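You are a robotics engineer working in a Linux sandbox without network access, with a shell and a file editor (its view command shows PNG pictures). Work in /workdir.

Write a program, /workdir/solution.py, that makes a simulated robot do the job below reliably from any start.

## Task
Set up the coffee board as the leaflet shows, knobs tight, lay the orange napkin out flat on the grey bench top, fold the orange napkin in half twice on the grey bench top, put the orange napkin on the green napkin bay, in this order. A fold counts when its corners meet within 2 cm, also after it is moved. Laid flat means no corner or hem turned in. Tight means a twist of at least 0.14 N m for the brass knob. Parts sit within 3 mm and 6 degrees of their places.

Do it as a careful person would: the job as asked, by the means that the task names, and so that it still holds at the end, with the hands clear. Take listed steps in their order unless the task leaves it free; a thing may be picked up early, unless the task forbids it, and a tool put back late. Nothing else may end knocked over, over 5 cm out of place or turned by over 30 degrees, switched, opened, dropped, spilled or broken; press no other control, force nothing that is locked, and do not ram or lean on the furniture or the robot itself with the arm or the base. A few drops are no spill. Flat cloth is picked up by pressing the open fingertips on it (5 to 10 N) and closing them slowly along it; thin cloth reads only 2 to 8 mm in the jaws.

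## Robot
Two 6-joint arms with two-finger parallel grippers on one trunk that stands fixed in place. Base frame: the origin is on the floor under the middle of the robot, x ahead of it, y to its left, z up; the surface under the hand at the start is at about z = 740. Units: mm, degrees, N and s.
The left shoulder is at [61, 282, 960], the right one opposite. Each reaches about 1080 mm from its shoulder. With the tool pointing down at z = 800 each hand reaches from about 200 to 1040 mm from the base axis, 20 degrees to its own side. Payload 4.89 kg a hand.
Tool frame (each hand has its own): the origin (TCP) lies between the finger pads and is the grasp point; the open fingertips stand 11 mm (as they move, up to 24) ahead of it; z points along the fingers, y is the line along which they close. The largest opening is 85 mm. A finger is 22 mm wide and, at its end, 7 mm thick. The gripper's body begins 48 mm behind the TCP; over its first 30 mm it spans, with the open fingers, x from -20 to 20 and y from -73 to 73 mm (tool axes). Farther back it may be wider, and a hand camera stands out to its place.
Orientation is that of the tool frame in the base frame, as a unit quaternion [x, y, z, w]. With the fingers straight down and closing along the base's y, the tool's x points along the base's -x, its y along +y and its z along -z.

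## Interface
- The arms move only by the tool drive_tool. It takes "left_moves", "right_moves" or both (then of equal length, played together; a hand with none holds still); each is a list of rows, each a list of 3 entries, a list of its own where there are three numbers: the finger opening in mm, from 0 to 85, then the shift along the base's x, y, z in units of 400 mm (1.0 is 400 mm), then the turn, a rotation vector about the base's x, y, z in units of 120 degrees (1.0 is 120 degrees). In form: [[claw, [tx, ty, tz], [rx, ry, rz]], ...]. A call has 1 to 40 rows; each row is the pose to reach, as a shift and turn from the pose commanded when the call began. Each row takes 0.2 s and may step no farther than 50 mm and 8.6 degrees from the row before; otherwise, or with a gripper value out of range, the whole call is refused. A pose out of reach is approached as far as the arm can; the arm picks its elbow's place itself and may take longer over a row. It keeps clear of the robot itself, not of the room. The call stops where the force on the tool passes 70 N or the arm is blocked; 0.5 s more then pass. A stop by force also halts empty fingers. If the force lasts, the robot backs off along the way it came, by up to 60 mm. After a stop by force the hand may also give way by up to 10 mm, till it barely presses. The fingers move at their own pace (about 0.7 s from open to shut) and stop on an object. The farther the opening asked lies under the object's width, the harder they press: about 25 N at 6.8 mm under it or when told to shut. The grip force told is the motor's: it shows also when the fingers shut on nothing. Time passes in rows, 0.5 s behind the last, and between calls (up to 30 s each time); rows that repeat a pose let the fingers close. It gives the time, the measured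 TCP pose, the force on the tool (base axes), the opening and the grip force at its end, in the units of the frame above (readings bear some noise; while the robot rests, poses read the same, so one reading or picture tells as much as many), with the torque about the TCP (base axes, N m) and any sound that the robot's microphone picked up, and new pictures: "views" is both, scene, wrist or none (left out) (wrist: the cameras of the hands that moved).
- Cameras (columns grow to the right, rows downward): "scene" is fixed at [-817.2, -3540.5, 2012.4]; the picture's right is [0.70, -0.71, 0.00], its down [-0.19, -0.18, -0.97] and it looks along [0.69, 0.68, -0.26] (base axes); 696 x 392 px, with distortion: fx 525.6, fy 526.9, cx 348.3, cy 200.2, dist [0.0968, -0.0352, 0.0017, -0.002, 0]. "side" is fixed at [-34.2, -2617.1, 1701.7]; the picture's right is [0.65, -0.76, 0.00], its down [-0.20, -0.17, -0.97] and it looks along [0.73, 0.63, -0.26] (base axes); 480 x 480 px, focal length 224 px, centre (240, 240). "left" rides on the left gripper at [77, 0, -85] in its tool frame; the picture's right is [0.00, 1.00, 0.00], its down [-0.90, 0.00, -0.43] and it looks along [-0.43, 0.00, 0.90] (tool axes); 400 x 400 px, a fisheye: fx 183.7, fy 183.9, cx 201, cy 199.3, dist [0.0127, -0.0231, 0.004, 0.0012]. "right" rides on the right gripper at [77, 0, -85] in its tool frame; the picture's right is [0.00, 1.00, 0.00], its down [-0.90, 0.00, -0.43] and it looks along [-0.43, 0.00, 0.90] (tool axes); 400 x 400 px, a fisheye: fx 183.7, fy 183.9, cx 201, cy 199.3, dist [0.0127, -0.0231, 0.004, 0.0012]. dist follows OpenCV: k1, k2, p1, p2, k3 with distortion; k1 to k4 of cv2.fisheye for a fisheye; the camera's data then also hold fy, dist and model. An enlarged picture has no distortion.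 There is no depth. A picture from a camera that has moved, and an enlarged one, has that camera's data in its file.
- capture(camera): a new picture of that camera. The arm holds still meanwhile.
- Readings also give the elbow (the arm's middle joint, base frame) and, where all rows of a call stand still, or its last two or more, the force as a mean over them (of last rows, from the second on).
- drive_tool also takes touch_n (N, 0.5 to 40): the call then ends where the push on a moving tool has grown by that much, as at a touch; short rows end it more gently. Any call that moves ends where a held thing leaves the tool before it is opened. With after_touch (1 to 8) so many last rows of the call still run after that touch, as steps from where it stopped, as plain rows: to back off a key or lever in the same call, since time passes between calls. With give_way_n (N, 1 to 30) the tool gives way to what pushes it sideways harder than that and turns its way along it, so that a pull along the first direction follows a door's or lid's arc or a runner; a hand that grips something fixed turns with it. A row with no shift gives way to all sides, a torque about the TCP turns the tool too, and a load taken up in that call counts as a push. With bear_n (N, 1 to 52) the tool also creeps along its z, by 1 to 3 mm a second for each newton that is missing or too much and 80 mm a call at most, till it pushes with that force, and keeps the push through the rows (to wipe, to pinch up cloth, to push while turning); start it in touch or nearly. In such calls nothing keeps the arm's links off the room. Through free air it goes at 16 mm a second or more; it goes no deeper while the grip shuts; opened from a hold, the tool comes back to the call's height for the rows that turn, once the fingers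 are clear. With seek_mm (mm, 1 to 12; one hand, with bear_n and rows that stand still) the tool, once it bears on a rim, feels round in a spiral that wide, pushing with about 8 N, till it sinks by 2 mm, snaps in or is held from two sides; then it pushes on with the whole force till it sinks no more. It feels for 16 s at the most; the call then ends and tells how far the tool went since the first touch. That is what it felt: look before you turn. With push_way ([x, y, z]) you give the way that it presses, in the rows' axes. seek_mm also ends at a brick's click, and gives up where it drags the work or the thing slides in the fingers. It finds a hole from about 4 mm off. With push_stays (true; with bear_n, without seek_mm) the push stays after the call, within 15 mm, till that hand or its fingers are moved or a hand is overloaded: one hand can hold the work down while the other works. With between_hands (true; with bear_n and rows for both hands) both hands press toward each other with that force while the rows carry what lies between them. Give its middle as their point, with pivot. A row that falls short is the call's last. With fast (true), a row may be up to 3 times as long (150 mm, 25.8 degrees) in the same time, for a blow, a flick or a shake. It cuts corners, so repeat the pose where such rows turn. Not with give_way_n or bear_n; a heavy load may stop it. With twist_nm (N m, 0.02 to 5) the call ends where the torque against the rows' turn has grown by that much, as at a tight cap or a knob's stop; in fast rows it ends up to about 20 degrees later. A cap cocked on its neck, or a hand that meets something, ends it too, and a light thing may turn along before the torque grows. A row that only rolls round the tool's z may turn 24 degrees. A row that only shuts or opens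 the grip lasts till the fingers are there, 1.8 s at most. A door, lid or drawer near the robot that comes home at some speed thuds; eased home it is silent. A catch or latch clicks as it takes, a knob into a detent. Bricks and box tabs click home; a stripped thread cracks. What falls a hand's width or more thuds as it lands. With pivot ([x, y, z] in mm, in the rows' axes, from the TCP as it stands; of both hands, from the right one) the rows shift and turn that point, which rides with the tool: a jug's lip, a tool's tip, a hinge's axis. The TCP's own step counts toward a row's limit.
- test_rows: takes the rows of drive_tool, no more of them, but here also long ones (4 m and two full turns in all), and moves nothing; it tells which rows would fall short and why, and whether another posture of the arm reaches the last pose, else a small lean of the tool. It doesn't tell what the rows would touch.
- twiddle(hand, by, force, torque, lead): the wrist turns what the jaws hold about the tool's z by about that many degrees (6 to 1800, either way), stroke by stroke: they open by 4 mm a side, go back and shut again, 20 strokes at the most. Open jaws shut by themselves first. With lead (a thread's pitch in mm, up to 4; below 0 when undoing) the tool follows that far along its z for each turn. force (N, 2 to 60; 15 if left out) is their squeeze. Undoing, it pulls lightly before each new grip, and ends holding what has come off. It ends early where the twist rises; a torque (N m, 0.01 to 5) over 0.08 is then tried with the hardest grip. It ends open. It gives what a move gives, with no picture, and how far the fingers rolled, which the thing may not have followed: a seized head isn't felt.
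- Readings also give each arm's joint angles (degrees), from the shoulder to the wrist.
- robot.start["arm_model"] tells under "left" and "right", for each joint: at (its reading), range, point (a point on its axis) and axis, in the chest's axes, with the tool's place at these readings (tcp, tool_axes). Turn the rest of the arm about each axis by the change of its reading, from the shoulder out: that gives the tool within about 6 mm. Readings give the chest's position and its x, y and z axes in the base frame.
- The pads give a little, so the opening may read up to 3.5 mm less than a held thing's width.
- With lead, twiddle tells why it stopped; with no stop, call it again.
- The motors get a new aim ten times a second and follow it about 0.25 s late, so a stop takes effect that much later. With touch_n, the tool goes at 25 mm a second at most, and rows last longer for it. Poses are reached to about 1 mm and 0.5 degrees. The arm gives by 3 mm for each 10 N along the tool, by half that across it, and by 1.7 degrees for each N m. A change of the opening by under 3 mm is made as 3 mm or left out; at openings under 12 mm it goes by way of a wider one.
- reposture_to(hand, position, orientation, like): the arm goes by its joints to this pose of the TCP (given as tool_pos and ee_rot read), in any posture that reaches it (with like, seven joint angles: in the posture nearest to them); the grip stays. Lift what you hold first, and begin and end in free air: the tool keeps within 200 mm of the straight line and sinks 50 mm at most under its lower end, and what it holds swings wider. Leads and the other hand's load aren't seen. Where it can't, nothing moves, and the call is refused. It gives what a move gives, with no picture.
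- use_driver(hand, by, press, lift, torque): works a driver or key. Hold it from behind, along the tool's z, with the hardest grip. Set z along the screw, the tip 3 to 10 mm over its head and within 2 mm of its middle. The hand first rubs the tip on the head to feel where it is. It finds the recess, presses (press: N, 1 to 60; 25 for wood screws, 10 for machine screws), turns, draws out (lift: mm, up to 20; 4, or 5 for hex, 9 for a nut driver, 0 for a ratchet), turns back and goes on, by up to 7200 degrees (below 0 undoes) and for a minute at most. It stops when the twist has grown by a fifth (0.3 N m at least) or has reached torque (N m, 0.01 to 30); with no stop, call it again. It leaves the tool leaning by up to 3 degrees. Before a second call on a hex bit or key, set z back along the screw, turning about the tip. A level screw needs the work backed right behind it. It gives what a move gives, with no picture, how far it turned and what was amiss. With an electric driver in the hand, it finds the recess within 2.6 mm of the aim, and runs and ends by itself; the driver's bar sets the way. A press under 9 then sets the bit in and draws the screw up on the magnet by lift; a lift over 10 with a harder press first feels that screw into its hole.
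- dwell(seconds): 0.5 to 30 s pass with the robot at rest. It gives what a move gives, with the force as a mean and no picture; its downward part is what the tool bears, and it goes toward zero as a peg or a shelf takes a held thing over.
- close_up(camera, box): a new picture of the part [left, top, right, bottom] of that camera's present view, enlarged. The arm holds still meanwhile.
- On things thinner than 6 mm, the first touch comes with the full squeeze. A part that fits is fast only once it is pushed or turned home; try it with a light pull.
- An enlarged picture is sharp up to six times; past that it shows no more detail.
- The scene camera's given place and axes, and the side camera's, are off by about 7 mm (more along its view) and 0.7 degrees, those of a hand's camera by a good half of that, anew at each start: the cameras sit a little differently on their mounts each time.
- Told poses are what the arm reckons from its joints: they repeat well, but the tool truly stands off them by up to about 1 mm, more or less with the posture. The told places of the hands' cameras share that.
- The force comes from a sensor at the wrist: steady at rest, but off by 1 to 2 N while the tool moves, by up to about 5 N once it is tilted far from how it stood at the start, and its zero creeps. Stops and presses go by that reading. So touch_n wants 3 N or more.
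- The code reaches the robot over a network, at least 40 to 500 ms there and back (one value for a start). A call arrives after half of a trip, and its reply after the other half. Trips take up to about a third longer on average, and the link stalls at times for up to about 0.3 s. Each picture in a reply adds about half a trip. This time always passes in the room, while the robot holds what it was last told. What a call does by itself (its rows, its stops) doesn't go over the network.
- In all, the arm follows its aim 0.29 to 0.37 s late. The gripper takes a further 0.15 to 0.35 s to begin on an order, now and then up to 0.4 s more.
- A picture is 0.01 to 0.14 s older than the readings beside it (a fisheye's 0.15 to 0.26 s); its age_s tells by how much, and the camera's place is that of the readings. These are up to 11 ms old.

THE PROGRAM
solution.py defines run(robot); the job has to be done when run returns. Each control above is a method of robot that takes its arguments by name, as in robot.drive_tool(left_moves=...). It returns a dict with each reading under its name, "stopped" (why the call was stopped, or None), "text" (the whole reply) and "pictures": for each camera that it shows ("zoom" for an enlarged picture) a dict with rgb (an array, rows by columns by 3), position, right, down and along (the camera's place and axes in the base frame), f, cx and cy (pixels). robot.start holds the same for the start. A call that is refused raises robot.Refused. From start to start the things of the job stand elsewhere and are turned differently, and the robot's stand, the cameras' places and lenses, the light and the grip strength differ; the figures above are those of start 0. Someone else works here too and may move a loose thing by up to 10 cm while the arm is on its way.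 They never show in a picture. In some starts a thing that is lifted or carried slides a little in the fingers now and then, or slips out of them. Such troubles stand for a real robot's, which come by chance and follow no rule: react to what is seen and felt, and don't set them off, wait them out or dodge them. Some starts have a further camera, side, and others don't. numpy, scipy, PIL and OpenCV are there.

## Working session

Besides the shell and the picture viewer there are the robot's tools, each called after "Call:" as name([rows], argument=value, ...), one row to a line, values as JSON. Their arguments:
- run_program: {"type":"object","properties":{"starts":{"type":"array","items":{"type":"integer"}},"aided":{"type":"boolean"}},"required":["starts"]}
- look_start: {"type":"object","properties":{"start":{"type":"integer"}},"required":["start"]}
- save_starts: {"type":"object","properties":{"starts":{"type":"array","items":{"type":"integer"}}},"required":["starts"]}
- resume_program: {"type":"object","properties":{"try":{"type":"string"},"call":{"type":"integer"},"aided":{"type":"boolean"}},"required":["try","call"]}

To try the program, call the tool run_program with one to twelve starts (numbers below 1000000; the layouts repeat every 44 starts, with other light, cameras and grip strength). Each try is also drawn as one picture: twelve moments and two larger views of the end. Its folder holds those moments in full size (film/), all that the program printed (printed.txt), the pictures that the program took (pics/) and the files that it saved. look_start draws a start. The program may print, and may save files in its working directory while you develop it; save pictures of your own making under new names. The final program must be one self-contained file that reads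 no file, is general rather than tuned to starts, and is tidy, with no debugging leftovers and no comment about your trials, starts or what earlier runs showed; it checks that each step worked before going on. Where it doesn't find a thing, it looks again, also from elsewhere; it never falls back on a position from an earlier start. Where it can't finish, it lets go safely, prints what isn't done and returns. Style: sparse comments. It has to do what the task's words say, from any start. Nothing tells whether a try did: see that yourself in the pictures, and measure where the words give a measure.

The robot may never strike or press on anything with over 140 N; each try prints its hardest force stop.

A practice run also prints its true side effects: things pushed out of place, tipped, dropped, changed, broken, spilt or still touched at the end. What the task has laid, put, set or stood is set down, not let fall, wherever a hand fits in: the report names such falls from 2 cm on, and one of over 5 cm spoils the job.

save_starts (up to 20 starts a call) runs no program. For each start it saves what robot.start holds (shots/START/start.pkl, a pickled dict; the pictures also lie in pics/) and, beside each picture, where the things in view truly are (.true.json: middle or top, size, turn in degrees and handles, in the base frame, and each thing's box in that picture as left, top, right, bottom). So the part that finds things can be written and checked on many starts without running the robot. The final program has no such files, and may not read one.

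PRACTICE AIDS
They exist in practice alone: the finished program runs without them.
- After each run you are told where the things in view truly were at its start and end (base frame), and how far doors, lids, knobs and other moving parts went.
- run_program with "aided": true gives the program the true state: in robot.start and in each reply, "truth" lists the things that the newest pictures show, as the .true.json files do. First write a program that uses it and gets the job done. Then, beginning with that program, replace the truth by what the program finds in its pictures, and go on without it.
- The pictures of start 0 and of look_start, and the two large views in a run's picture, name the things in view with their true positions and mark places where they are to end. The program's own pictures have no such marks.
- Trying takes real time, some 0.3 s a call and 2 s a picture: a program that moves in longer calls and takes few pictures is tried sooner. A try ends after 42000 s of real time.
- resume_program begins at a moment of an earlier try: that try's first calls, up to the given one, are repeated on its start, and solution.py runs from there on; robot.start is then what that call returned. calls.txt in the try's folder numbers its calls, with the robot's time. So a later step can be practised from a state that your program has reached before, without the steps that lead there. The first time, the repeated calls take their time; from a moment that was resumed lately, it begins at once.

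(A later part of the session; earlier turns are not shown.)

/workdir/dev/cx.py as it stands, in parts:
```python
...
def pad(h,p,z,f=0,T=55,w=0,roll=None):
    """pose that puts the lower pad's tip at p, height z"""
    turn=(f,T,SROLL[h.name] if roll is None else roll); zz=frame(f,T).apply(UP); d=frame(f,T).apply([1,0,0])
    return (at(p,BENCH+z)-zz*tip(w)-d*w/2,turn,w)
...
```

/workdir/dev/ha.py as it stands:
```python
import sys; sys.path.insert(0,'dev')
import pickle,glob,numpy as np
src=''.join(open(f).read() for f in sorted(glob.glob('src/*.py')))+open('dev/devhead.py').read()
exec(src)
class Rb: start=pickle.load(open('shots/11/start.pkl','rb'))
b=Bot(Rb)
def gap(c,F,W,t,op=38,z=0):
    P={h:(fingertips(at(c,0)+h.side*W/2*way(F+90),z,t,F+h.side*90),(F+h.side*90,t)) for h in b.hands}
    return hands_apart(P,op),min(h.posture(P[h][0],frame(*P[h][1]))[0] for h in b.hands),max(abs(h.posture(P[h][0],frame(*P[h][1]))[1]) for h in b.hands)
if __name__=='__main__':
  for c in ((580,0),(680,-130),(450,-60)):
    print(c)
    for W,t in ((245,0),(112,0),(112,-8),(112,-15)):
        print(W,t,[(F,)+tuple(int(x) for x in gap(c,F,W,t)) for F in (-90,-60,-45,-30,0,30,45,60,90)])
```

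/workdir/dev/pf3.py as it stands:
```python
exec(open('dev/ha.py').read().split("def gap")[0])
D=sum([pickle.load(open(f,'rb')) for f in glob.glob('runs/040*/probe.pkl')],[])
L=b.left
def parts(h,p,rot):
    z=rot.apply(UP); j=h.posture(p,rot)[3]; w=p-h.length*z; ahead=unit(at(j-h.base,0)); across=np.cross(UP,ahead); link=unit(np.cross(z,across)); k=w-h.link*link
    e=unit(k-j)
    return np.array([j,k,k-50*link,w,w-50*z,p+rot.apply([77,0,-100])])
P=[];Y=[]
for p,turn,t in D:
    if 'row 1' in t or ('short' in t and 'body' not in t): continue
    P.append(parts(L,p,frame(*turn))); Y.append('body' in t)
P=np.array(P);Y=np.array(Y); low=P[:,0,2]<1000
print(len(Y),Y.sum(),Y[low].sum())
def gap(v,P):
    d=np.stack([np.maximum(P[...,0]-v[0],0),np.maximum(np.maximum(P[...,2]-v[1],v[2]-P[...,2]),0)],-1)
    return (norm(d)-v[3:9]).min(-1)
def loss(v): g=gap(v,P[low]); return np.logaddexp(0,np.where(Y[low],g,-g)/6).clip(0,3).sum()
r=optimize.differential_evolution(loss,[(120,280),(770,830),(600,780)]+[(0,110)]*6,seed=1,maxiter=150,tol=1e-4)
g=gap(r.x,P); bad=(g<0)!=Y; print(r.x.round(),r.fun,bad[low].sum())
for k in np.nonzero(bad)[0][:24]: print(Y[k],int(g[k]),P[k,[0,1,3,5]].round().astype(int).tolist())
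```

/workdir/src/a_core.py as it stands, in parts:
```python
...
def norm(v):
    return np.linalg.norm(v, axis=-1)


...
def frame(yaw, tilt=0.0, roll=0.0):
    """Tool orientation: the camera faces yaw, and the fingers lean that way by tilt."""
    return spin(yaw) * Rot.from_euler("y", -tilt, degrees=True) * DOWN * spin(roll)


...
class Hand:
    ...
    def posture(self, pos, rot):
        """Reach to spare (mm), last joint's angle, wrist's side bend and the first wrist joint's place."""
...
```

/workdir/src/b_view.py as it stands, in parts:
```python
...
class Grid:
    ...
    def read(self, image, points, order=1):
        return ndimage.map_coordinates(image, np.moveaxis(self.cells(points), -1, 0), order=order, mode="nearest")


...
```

```bash
cd /workdir; cat > dev/pf4.py <<'E'
exec(open('dev/pf3.py').read().split("P=[];Y")[0]); exec(open('dev/cx.py').read())
v=np.array([137,795,780,107,72,29,87,82,74.])
def gap(P):
    d=np.stack([np.maximum(P[...,0]-v[0],0),np.maximum(np.maximum(P[...,2]-v[1],v[2]-P[...,2]),0)],-1)
    return (norm(d)-v[3:9]).min(-1)
fs=(-90,-75,-60,-45,-25,0,25,45,60,75,90); print(fs)
for T in (40,50,60):
  for y in (-200,-70,0,70,135,200,275):
    o=[]
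    for f in fs:
        p,turn,_=pad(L,(405,y),-32,f,T,46,90); s,roll,bend,j=L.posture(p,frame(*turn)); o.append(f"{gap(parts(L,p,frame(*turn)))  :4.0f}/{s:4.0f}/{bend:3.0f}")
    print(T,f'{y:4d}',*o)
E
python3 dev/pf4.py
```

```text
(-90, -75, -60, -45, -25, 0, 25, 45, 60, 75, 90)
40 -200  145/ 255/-29  112/ 245/-20   83/ 244/ -8   58/ 252/  4   40/ 275/ 20   44/ 269/ 34   79/ 213/ 40   98/ 161/ 38   98/ 122/ 34  105/  89/ 28  118/  63/ 21
40  -70  134/ 148/-34  101/ 134/-26   73/ 131/-15   50/ 137/ -3   31/ 157/ 14   34/ 197/ 31   68/ 249/ 39   98/ 286/ 39   98/ 247/ 36  105/ 212/ 30  118/ 184/ 24
40    0  130/  96/-37   93/  79/-31   65/  73/-20   43/  78/ -8   26/  96/ 10   28/ 135/ 29   60/ 185/ 39   98/ 234/ 40   98/ 273/ 37  105/ 277/ 32  118/ 247/ 26
40   70  119/  50/-39   84/  28/-35   57/  19/-26   35/  22/-14   18/  39/  4   21/  75/ 25   50/ 122/ 38   91/ 169/ 40   98/ 208/ 38  105/ 246/ 34  118/ 278/ 28
40  135  105/  17/-40   64/ -12/-38   34/ -26/-32   19/ -26/-22   12/ -12/ -3   15/  23/ 20   41/  67/ 36   80/ 111/ 40   98/ 149/ 39  105/ 188/ 36  118/ 222/ 31
40  200   99/  -3/-39   56/ -41/-40   19/ -65/-37   -5/ -70/-30  -12/ -57/-12    7/ -25/ 14   31/  17/ 32   68/  57/ 39   98/  93/ 40  105/ 132/ 37  118/ 168/ 33
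40  275   99/  -6/-36   60/ -53/-39   26/ -91/-40   -3/-109/-37  -30/-102/-25  -26/ -71/  2   13/ -33/ 26   53/   3/ 37   88/  35/ 40  105/  73/ 39  118/ 110/ 36
50 -200  136/ 242/-37   97/ 232/-25   59/ 231/-10   27/ 241/  5   -4/ 270/ 25   -4/ 268/ 43   43/ 205/ 50   82/ 139/ 46   88/  90/ 40   99/  49/ 32  117/  19/ 24
50  -70  120/ 136/-44   83/ 123/-34   48/ 120/-20   18/ 128/ -3  -12/ 154/ 18  -14/ 200/ 40   30/ 257/ 50   82/ 268/ 48   88/ 218/ 43   99/ 175/ 36  117/ 141/ 28
50    0  112/  83/-48   73/  68/-40   41/  64/-27   11/  71/-10  -17/  94/ 13  -20/ 139/ 37   21/ 192/ 49   75/ 251/ 49   88/ 286/ 44   99/ 241/ 38  117/ 205/ 30
50   70   94/  38/-50   49/  16/-45   23/  11/-35    4/  17/-19  -22/  39/  6  -27/  81/ 33   10/ 130/ 48   64/ 184/ 50   88/ 233/ 46   99/ 280/ 40  117/ 269/ 33
50  135   85/   9/-50   28/ -26/-49  -11/ -36/-43  -27/ -30/-30  -28/  -9/ -4  -33/  31/ 27   -1/  76/ 46   51/ 124/ 50   88/ 171/ 48   99/ 219/ 42  117/ 261/ 36
50  200   85/  -2/-47   29/ -53/-50  -20/ -79/-49  -55/ -74/-41  -62/ -51/-17  -39/ -13/ 19  -13/  29/ 43   36/  69/ 50   83/ 112/ 49   99/ 160/ 45  117/ 205/ 39
50  275   90/   5/-42   45/ -54/-47    7/-105/-50  -26/-123/-49  -67/ -95/-36  -72/ -56/  3  -25/ -16/ 35   16/  16/ 48   63/  51/ 50   99/  96/ 48  117/ 143/ 43
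60 -200  138/ 244/-45   95/ 233/-30   52/ 232/-13   12/ 244/  6  -30/ 278/ 30  -53/ 258/ 52    8/ 195/ 60   41/ 114/ 54   80/  57/ 46   95/  10/ 36  117/ -23/ 26
60  -70  117/ 137/-54   79/ 128/-42   41/ 125/-24    4/ 134/ -4  -35/ 165/ 22  -59/ 215/ 49   -8/ 267/ 60   41/ 246/ 56   80/ 186/ 49   95/ 137/ 40  117/  99/ 30
60    0   96/  81/-58   63/  73/-49   31/  72/-33   -2/  80/-13  -38/ 108/ 16  -62/ 156/ 45  -20/ 203/ 60   41/ 271/ 57   80/ 256/ 51   95/ 204/ 42  117/ 164/ 33
60   70   73/  34/-60   19/  18/-56   -2/  21/-44  -10/  30/-24  -42/  55/  7  -65/ 102/ 41  -33/ 144/ 58   38/ 202/ 59   80/ 261/ 53   95/ 271/ 45  117/ 228/ 36
60  135   71/  10/-58   -4/ -31/-60  -52/ -28/-54  -58/ -13/-38  -47/  11/ -5  -67/  55/ 34  -47/  95/ 56   23/ 140/ 60   80/ 197/ 55   95/ 254/ 48  117/ 287/ 39
60  200   77/   9/-53   10/ -55/-58  -51/ -82/-60  -98/ -60/-53  -95/ -26/-23  -68/  15/ 24  -59/  53/ 53    4/  85/ 60   65/ 135/ 57   95/ 192/ 51  117/ 243/ 43
60  275   83/  26/-46   32/ -42/-52   -3/-106/-57  -36/-129/-60 -103/ -69/-51  -94/ -23/  4  -62/  15/ 45  -21/  36/ 59   41/  69/ 60   95/ 124/ 55  117/ 179/ 48
```

```bash
cd /workdir && ls -la . src dev && wc -l src/*.py
```

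```text
.:
total 132
drwxr-xr-x  8 agent agent  4096 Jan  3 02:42 .
drwxr-xr-x 22 root  root   4096 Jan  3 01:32 ..
drwxr-xr-x  2 agent agent  4096 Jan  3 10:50 dev
drwxr-xr-x  2 agent agent  4096 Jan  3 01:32 pics
drwxr-xr-x 80 agent agent  4096 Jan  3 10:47 runs
drwxr-xr-x 48 agent agent  4096 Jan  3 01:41 shots
-rw-r--r--  1 agent agent 90284 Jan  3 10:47 solution.py
drwxr-xr-x  2 agent agent  4096 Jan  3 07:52 src
drwxr-xr-x  3 agent agent  4096 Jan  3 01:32 start0

dev:
total 8252
drwxr-xr-x 2 agent agent    4096 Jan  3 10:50 .
drwxr-xr-x 8 agent agent    4096 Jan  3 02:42 ..
-rw-r--r-- 1 agent agent   83344 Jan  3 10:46 F.npy
-rw-r--r-- 1 agent agent    1046 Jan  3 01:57 c1.py
-rw-r--r-- 1 agent agent    1802 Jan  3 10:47 c10.py
-rw-r--r-- 1 agent agent    3724 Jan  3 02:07 c2.py
-rw-r--r-- 1 agent agent     891 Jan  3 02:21 c3.py
-rw-r--r-- 1 agent agent    1405 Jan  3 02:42 c4.py
-rw-r--r-- 1 agent agent    1251 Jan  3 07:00 c5.py
-rw-r--r-- 1 agent agent    2217 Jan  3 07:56 c6.py
-rw-r--r-- 1 agent agent     982 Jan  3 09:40 c7.py
-rw-r--r-- 1 agent agent    1679 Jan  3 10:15 c8.py
-rw-r--r-- 1 agent agent    1055 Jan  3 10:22 c9.py
-rw-r--r-- 1 agent agent    1280 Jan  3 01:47 cam.py
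-rw-r--r-- 1 agent agent    3260 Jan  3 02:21 cl.py
-rw-r--r-- 1 agent agent    2743 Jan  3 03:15 col.py
-rw-r--r-- 1 agent agent    9564 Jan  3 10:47 cx.py
-rw-r--r-- 1 agent agent    2266 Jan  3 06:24 devhead.py
-rw-r--r-- 1 agent agent     128 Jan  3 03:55 ed.py
-rw-r--r-- 1 agent agent    2493 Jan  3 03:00 g1.py
-rw-r--r-- 1 agent agent     691 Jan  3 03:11 g2.py
-rw-r--r-- 1 agent agent     767 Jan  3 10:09 ha.py
-rw-r--r-- 1 agent agent     621 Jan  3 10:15 ha2.py
-rwxr-xr-x 1 agent agent     168 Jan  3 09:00 last.sh
-rw-r--r-- 1 agent agent    1584 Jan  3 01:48 lay.py
-rw-r--r-- 1 agent agent     626 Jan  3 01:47 leaf.py
-rw-r--r-- 1 agent agent    3521 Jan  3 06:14 leaflets.pkl
-rw-r--r-- 1 agent agent    4910 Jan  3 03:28 lib.py
-rw-r--r-- 1 agent agent  896158 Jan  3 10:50 m.png
-rw-r--r-- 1 agent agent 1999759 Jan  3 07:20 m0.png
-rw-r--r-- 1 agent agent 1643260 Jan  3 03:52 m2.png
-rw-r--r-- 1 agent agent 1733897 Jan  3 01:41 m4.png
-rw-r--r-- 1 agent agent 1845930 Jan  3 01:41 m8.png
-rw-r--r-- 1 agent agent    1579 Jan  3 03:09 mb.py
-rw-r--r-- 1 agent agent     948 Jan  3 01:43 mg.py
-rwxr-xr-x 1 agent agent     228 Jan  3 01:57 mk.sh
-rw-r--r-- 1 agent agent     287 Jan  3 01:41 mont.py
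-rw-r--r-- 1 agent agent     805 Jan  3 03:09 mounts.pkl
-rw-r--r-- 1 agent agent    2254 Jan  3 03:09 mp.py
-rw-r--r-- 1 agent agent    1138 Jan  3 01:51 naps.py
-rw-r--r-- 1 agent agent     699 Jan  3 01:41 ov.py
-rw-r--r-- 1 agent agent     717 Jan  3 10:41 p1.py
-rw-r--r-- 1 agent agent    1345 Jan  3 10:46 pf.py
-rw-r--r-- 1 agent agent     525 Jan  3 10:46 pf2.py
-rw-r--r-- 1 agent agent    1175 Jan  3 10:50 pf3.py
-rw-r--r-- 1 agent agent     606 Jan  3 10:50 pf4.py
-rw-r--r-- 1 agent agent    1865 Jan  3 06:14 reach.py
-rw-r--r-- 1 agent agent     795 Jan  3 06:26 s1.py
-rw-r--r-- 1 agent agent    2287 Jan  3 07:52 shim.py
-rw-r--r-- 1 agent agent    5398 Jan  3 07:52 states.py
-rwxr-xr-x 1 agent agent     213 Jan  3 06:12 sumb.sh
-rw-r--r-- 1 agent agent    1399 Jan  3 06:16 t1.py
-rw-r--r-- 1 agent agent     696 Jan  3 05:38 t2.py
-rw-r--r-- 1 agent agent     523 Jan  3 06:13 t3.py
-rw-r--r-- 1 agent agent    1708 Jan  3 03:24 td.py
-rw-r--r-- 1 agent agent     901 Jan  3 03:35 tl.py
-rw-r--r-- 1 agent agent    1213 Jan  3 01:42 x0.py
-rw-r--r-- 1 agent agent      14 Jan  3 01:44 x1.py
-rw-r--r-- 1 agent agent    1240 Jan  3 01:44 xb.py

src:
total 92
drwxr-xr-x 2 agent agent  4096 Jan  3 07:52 .
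drwxr-xr-x 8 agent agent  4096 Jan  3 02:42 ..
-rw-r--r-- 1 agent agent  8854 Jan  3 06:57 a_core.py
-rw-r--r-- 1 agent agent  7229 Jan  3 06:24 b_view.py
-rw-r--r-- 1 agent agent  7029 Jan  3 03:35 c_fit.py
-rw-r--r-- 1 agent agent  9319 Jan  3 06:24 d_things.py
-rw-r--r-- 1 agent agent 10430 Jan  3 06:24 e_scene.py
-rw-r--r-- 1 agent agent  4549 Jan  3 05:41 f_moves.py
-rw-r--r-- 1 agent agent 17515 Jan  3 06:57 g_board.py
-rw-r--r-- 1 agent agent  4042 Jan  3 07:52 h_cloth.py
  218 src/a_core.py
  158 src/b_view.py
  157 src/c_fit.py
  147 src/d_things.py
  200 src/e_scene.py
   95 src/f_moves.py
  354 src/g_board.py
   84 src/h_cloth.py
 1413 total
```

```bash
cd /workdir && cat src/a_core.py src/h_cloth.py
```

```text
"""Sets up the coffee board, then flattens, folds and stows the napkin, by wrist cameras and touch."""
import itertools
import re

import cv2
import numpy as np
from scipy import ndimage, optimize
from scipy.spatial.transform import Rotation as Rot

UP = np.array([0.0, 0.0, 1.0])
DOWN = Rot.from_quat([0, 1, 0, 0])
LENS = np.array([77.0, 0.0, -85.0])
BENCH = 740.0


class Trouble(Exception):
    """A step did not work, but may if it is tried again."""


class Lost(Exception):
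    """The job cannot be finished."""


# ---------------------------------------------------------------- geometry

def norm(v):
    return np.linalg.norm(v, axis=-1)


def unit(v):
    v = np.asarray(v, float)
    return v / (norm(v)[..., None] + 1e-12)


def wrap(angle, period=360.0):
    return (angle + period / 2) % period - period / 2


def heading(v):
    return np.degrees(np.arctan2(v[1], v[0]))


def way(angle):
    a = np.radians(angle)
    return np.stack([np.cos(a), np.sin(a), np.zeros_like(a)], -1)


def at(p, z):
    return np.array([p[0], p[1], z], float)


def spin(angle):
    return Rot.from_euler("z", angle, degrees=True)


def frame(yaw, tilt=0.0, roll=0.0):
    """Tool orientation: the camera faces yaw, and the fingers lean that way by tilt."""
    return spin(yaw) * Rot.from_euler("y", -tilt, degrees=True) * DOWN * spin(roll)


# ---------------------------------------------------------------- arms

def tip(opening):
    """How far the fingertips stand ahead of the TCP."""
    return np.sqrt(57.15 ** 2 - (opening / 2 - 5) ** 2) - 32.2


class Hand:
    def __init__(self, bot, name):
        self.bot, self.name = bot, name
        self.side = 1 if name == "left" else -1
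        model = bot.now["arm_model"][name]
        point, axis = np.array(model["point"]), np.array(model["axis"])
        self.base = point[0] + np.array(bot.now["chest position"])
        flat = point - np.outer(point @ axis[1], axis[1])
        self.span = norm(flat[3] - flat[1]) + norm(flat[4] - flat[3])
        self.offset = abs((point[6] - point[0]) @ axis[1])
        self.link = abs((point[6] - point[5]) @ axis[5])
        self.length = abs((np.array(model["tcp"]) - point[5]) @ axis[6])
        self.turn = np.array([heading(self.rot.apply([-1, 0, 0])), 0.0, 0.0])
        self.claw = 85.0
        self.mount, self.white = np.zeros(6), None

    @property
    def pos(self):
        return np.array(self.bot.now[self.name + "_tool_pos"], float)

    @property
    def rot(self):
        return Rot.from_quat(self.bot.now[self.name + "_ee_rot"])

    @property
    def width(self):
        return self.bot.now[self.name + "_gripper_width"]

    @property
    def force(self):
        return np.array(self.bot.now[self.name + "_contact_force"], float)

    @property
    def other(self):
        return self.bot.right if self.side > 0 else self.bot.left

    def posture(self, pos, rot):
        """Reach to spare (mm), last joint's angle, wrist's side bend and the first wrist joint's place."""
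        x, _, z = rot.as_matrix().T
        wrist = pos - self.length * z - self.base
        swing = heading(wrist) + self.side * np.degrees(np.arcsin(min(1.0, self.offset / norm(wrist[:2]))))
        ahead, across = way(swing), way(swing + 90)
        link = unit(np.cross(z, across))
        joint = wrist - self.link * link
        stretch = np.hypot(joint @ ahead, joint[2])
        roll = np.degrees(np.arctan2(np.cross(-link, x) @ z, -link @ x))
        bend = np.degrees(np.arcsin(z @ across))
        return min(self.span - stretch, stretch - 230), roll, bend, self.base + joint - (joint @ across) * across

    def reaches(self, pos, turn, spare=6.0):
        slack, roll, bend, _ = self.posture(np.asarray(pos, float), frame(*turn))
        return slack > spare and abs(roll) < 170 and abs(bend) < 62

    def unwound(self, start, turn0, pos, turn):
        """The yaw to turn to, counted the way round that the last joint allows."""
        best = None
        for extra in (0, 360, -360):
            goal = np.array([turn0[0] + wrap(turn[0] - turn0[0]) + extra, turn[1], turn[2]])
            rolls = [self.posture(start + (pos - start) * s, frame(*(turn0 + (goal - turn0) * s)))[1]
                     for s in np.linspace(0, 1, 9)]
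            worst = np.abs(np.degrees(np.unwrap(np.radians(rolls)))).max()
            if best is None or worst < best[0] - 1:
                best = (worst, goal)
        return best[1]

    def plan(self, stops, step=48.0, rows=None):
        """Rows through the stops; a stop is (position, turn or None, opening or None)."""
        pos, turn, out = self.pos, self.turn.copy(), []
        lag = (self.rot * frame(*turn).inv()).as_rotvec()
        for k, stop in enumerate(stops):
            goal, aim, claw = (list(stop) + [None, None])[:3]
            goal = pos if goal is None else np.asarray(goal, float)
            aim = turn if aim is None else self.unwound(pos, turn, goal, (list(aim) + [0.0, 0.0])[:3])
            self.claw = self.claw if claw is None else float(np.clip(claw, 0, 85))
            change = np.abs(aim - turn)
            upright = max(abs(aim[1]), abs(turn[1])) < 1e-6 and norm(goal - pos) < 1e-6 and not lag.any()
            angle = np.hypot(change[0] + change[2], change[1]) + np.degrees(norm(lag))
            n = int(max(1, np.ceil(norm(goal - pos) / step), np.ceil(angle / (22 if upright else 8.3))))
            n = rows[k] if rows else n
            for s in np.arange(1, n + 1) / n:
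                out.append((self.claw, pos + (goal - pos) * s,
                            Rot.from_rotvec(lag * (1 - s)) * frame(*(turn + (aim - turn) * s))))
            pos, turn, lag = goal, aim, np.zeros(3)
        self.turn = turn
        return out

    def go(self, *stops, step=48.0, **options):
        return self.bot.drive({self: self.plan(stops, step)}, **options)

    def shift(self, by, rows=1, claw=None, **options):
        """A straight move counted from the commanded pose, for use in contact."""
        self.claw = self.claw if claw is None else float(np.clip(claw, 0, 85))
        moves = [[self.claw, list(np.asarray(by, float) * k / rows / 400), [0, 0, 0]] for k in range(1, rows + 1)]
        return self.bot.call("drive_tool", **{self.name + "_moves": moves}, **options)

    def grip(self, claw):
        self.shift([0, 0, 0], 2, claw)
        return self.width


class Bot:
    def __init__(self, robot):
        self.robot, self.now = robot, dict(robot.start)
        self.left, self.right = Hand(self, "left"), Hand(self, "right")
        self.hands = (self.left, self.right)

    def call(self, name, **arguments):
        try:
            reply = getattr(self.robot, name)(**arguments)
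        except self.robot.Refused as refusal:
            raise Trouble(f"the robot refused {name}: {refusal}") from refusal
        self.now.update(reply)
        trace(self, name, arguments, reply)  #dev
        return reply

    def drive(self, plans, **options):
        """Plays planned rows of one or both hands, in as few calls as the limits allow."""
        base = {hand: (hand.pos, hand.rot) for hand in plans}
        total, first = max(len(rows) for rows in plans.values()), 0
        while True:
            moves, last = {hand: [] for hand in plans}, first
            while last < total and last - first < 40:
                rows = {hand: rows[min(last, len(rows) - 1)] for hand, rows in plans.items()}
                turns = {hand: (row[2] * base[hand][1].inv()).as_rotvec(degrees=True) for hand, row in rows.items()}
                if max(norm(t) for t in turns.values()) > 168:
                    break
                for hand, row in rows.items():
                    moves[hand].append([row[0], list((row[1] - base[hand][0]) / 400), list(turns[hand] / 120)])
                last += 1
            reply = self.call("drive_tool", **{hand.name + "_moves": rows for hand, rows in moves.items()}, **options)
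            if last >= total or reply["stopped"]:
                return reply
            base = {hand: rows[min(last, len(rows)) - 1][1:] for hand, rows in plans.items()}
            first = last

    def together(self, left, right, step=48.0, **options):
        """Both hands pass their stops at the same moments."""
        counts = []
        for k in range(1, len(left) + 1):
            lengths = []
            for hand, stops in zip(self.hands, (left, right)):
                kept = hand.turn, hand.claw
                before = len(hand.plan(stops[:k - 1], step))
                hand.turn, hand.claw = kept
                lengths.append(len(hand.plan(stops[:k], step)) - before)
                hand.turn, hand.claw = kept
            counts.append(max(lengths))
        return self.drive({self.left: self.left.plan(left, rows=counts),
                           self.right: self.right.plan(right, rows=counts)}, **options)


# ---------------------------------------------------------------- handling cloth

SIDE = 270.0


def fingertips(point, height=0.0, tilt=0.0, yaw=0.0, opening=0.0):
    """The TCP that puts the fingertips this high over a point of the bench."""
    return at(point, BENCH + height + 11 * abs(np.sin(np.radians(tilt)))) - frame(yaw, tilt).apply(tip(opening) * UP)


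def bulk(hand, pos, turn, opening):
    """The hand, wrist and forearm as balls (x, y, z, radius)."""
    rot, half = frame(*turn), opening / 2
    balls = np.array([(0, 0, 10, 14 + half), (0, 0, -35, 36 + half), (0, 32, -70, 40), (0, -32, -70, 40), (-35, 0, -100, 28),
                      (45, 0, -100, 28), (80, 0, -100, 26), (0, 0, -150, 48), (0, 0, -hand.length, 64)], float)
    balls[:, :3] = rot.apply(balls[:, :3]) + pos
    joint = hand.posture(pos, rot)[3]
    back = unit(hand.base + 450 * UP - joint)
    arm = [(*point, 62) for point in ((joint + balls[-1, :3]) / 2, joint, joint + 110 * back, joint + 220 * back)]
    return np.r_[balls, arm]


def hands_apart(poses, opening):
    """The gap between the two arms in these poses."""
    a, b = (bulk(hand, pos, turn, opening) for hand, (pos, turn) in poses.items())
    return (norm(a[:, None, :3] - b[:, :3]) - a[:, None, 3] - b[:, 3]).min()


def drive_all(bot, stops, **options):
    if len(stops) == 2:
        return bot.together(stops[bot.left], stops[bot.right], **options)
    (hand, own), = stops.items()
    return hand.go(*own, **options)


def squeeze(hands, openings, **options):
    """Works the fingers through these openings while the hands stay where they are."""
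    for hand in hands:
        hand.claw = float(openings[-1])
    rows = [[float(opening), [0, 0, 0], [0, 0, 0]] for opening in openings]
    return hand.bot.call("drive_tool", **{hand.name + "_moves": rows for hand in hands}, **options)


def has_cloth(hand):
    return hand.claw == 0 and 0.7 < hand.width < 14


def pinch(scene, nips, opening, force=7, by=6):
    """Presses the open fingertips on the cloth and closes them along it; nips gives each hand its point and yaw."""
    for hand in sorted(nips, key=lambda hand: hand.side):
        point, yaw = nips[hand]
        if norm((hand.pos - point)[:2]) > 30 or abs(wrap(hand.turn[0] - yaw)) > 30:
            travel(scene, hand, fingertips(point, 70), (yaw, 0), opening)
    guarded(drive_all(scene.bot, {hand: [(fingertips(point, 25), (yaw, 0), opening), (fingertips(point, 4, opening=opening),), (None,)]
                                  for hand, (point, yaw) in nips.items()}, step=25))
    squeeze(nips, [opening] * 4 + list(np.arange(opening - by, 0, -by)) + [0, 0], bear_n=force)
    drive_all(scene.bot, {hand: [(hand.pos + 14 * UP,), (None,)] for hand in nips}, step=7)
    return [hand for hand in nips if has_cloth(hand)]


def let_go(hands, opening=20.0):
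    squeeze(hands, [opening] * 3)
    drive_all(hands[0].bot, {hand: [(hand.pos + 20 * UP,), (hand.pos + 70 * UP,)] for hand in hands}, step=20)


def span(bot):
    """Middle, facing and distance of the two hands."""
    across = at(bot.left.pos - bot.right.pos, 0)
    return (bot.left.pos + bot.right.pos) / 2, heading(across) - 90, norm(across)


def carry(bot, stops, step=35.0, **options):
    """Moves the cloth between the hands through stops (middle, fingertip height, facing, distance)."""
    middle, facing, apart = span(bot)
    now, paths, first = np.r_[middle[:2], middle[2] - tip(0) - BENCH, facing, apart], {hand: [] for hand in bot.hands}, facing
    for middle, height, facing, apart in stops:
        goal = np.r_[middle[:2], height, now[3] + wrap(facing - now[3]), apart]
        count = int(abs(goal[3] - now[3]) / 12) + 1
        for state in np.linspace(now, goal, count + 1)[1:]:
            for hand in bot.hands:
                point = at(state, 0) + hand.side * state[4] / 2 * way(state[3] + 90)
                paths[hand].append((fingertips(point, state[2]), (hand.turn[0] + state[3] - first, 0)))
        now = goal
    return drive_all(bot, paths, step=step, **options)
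```

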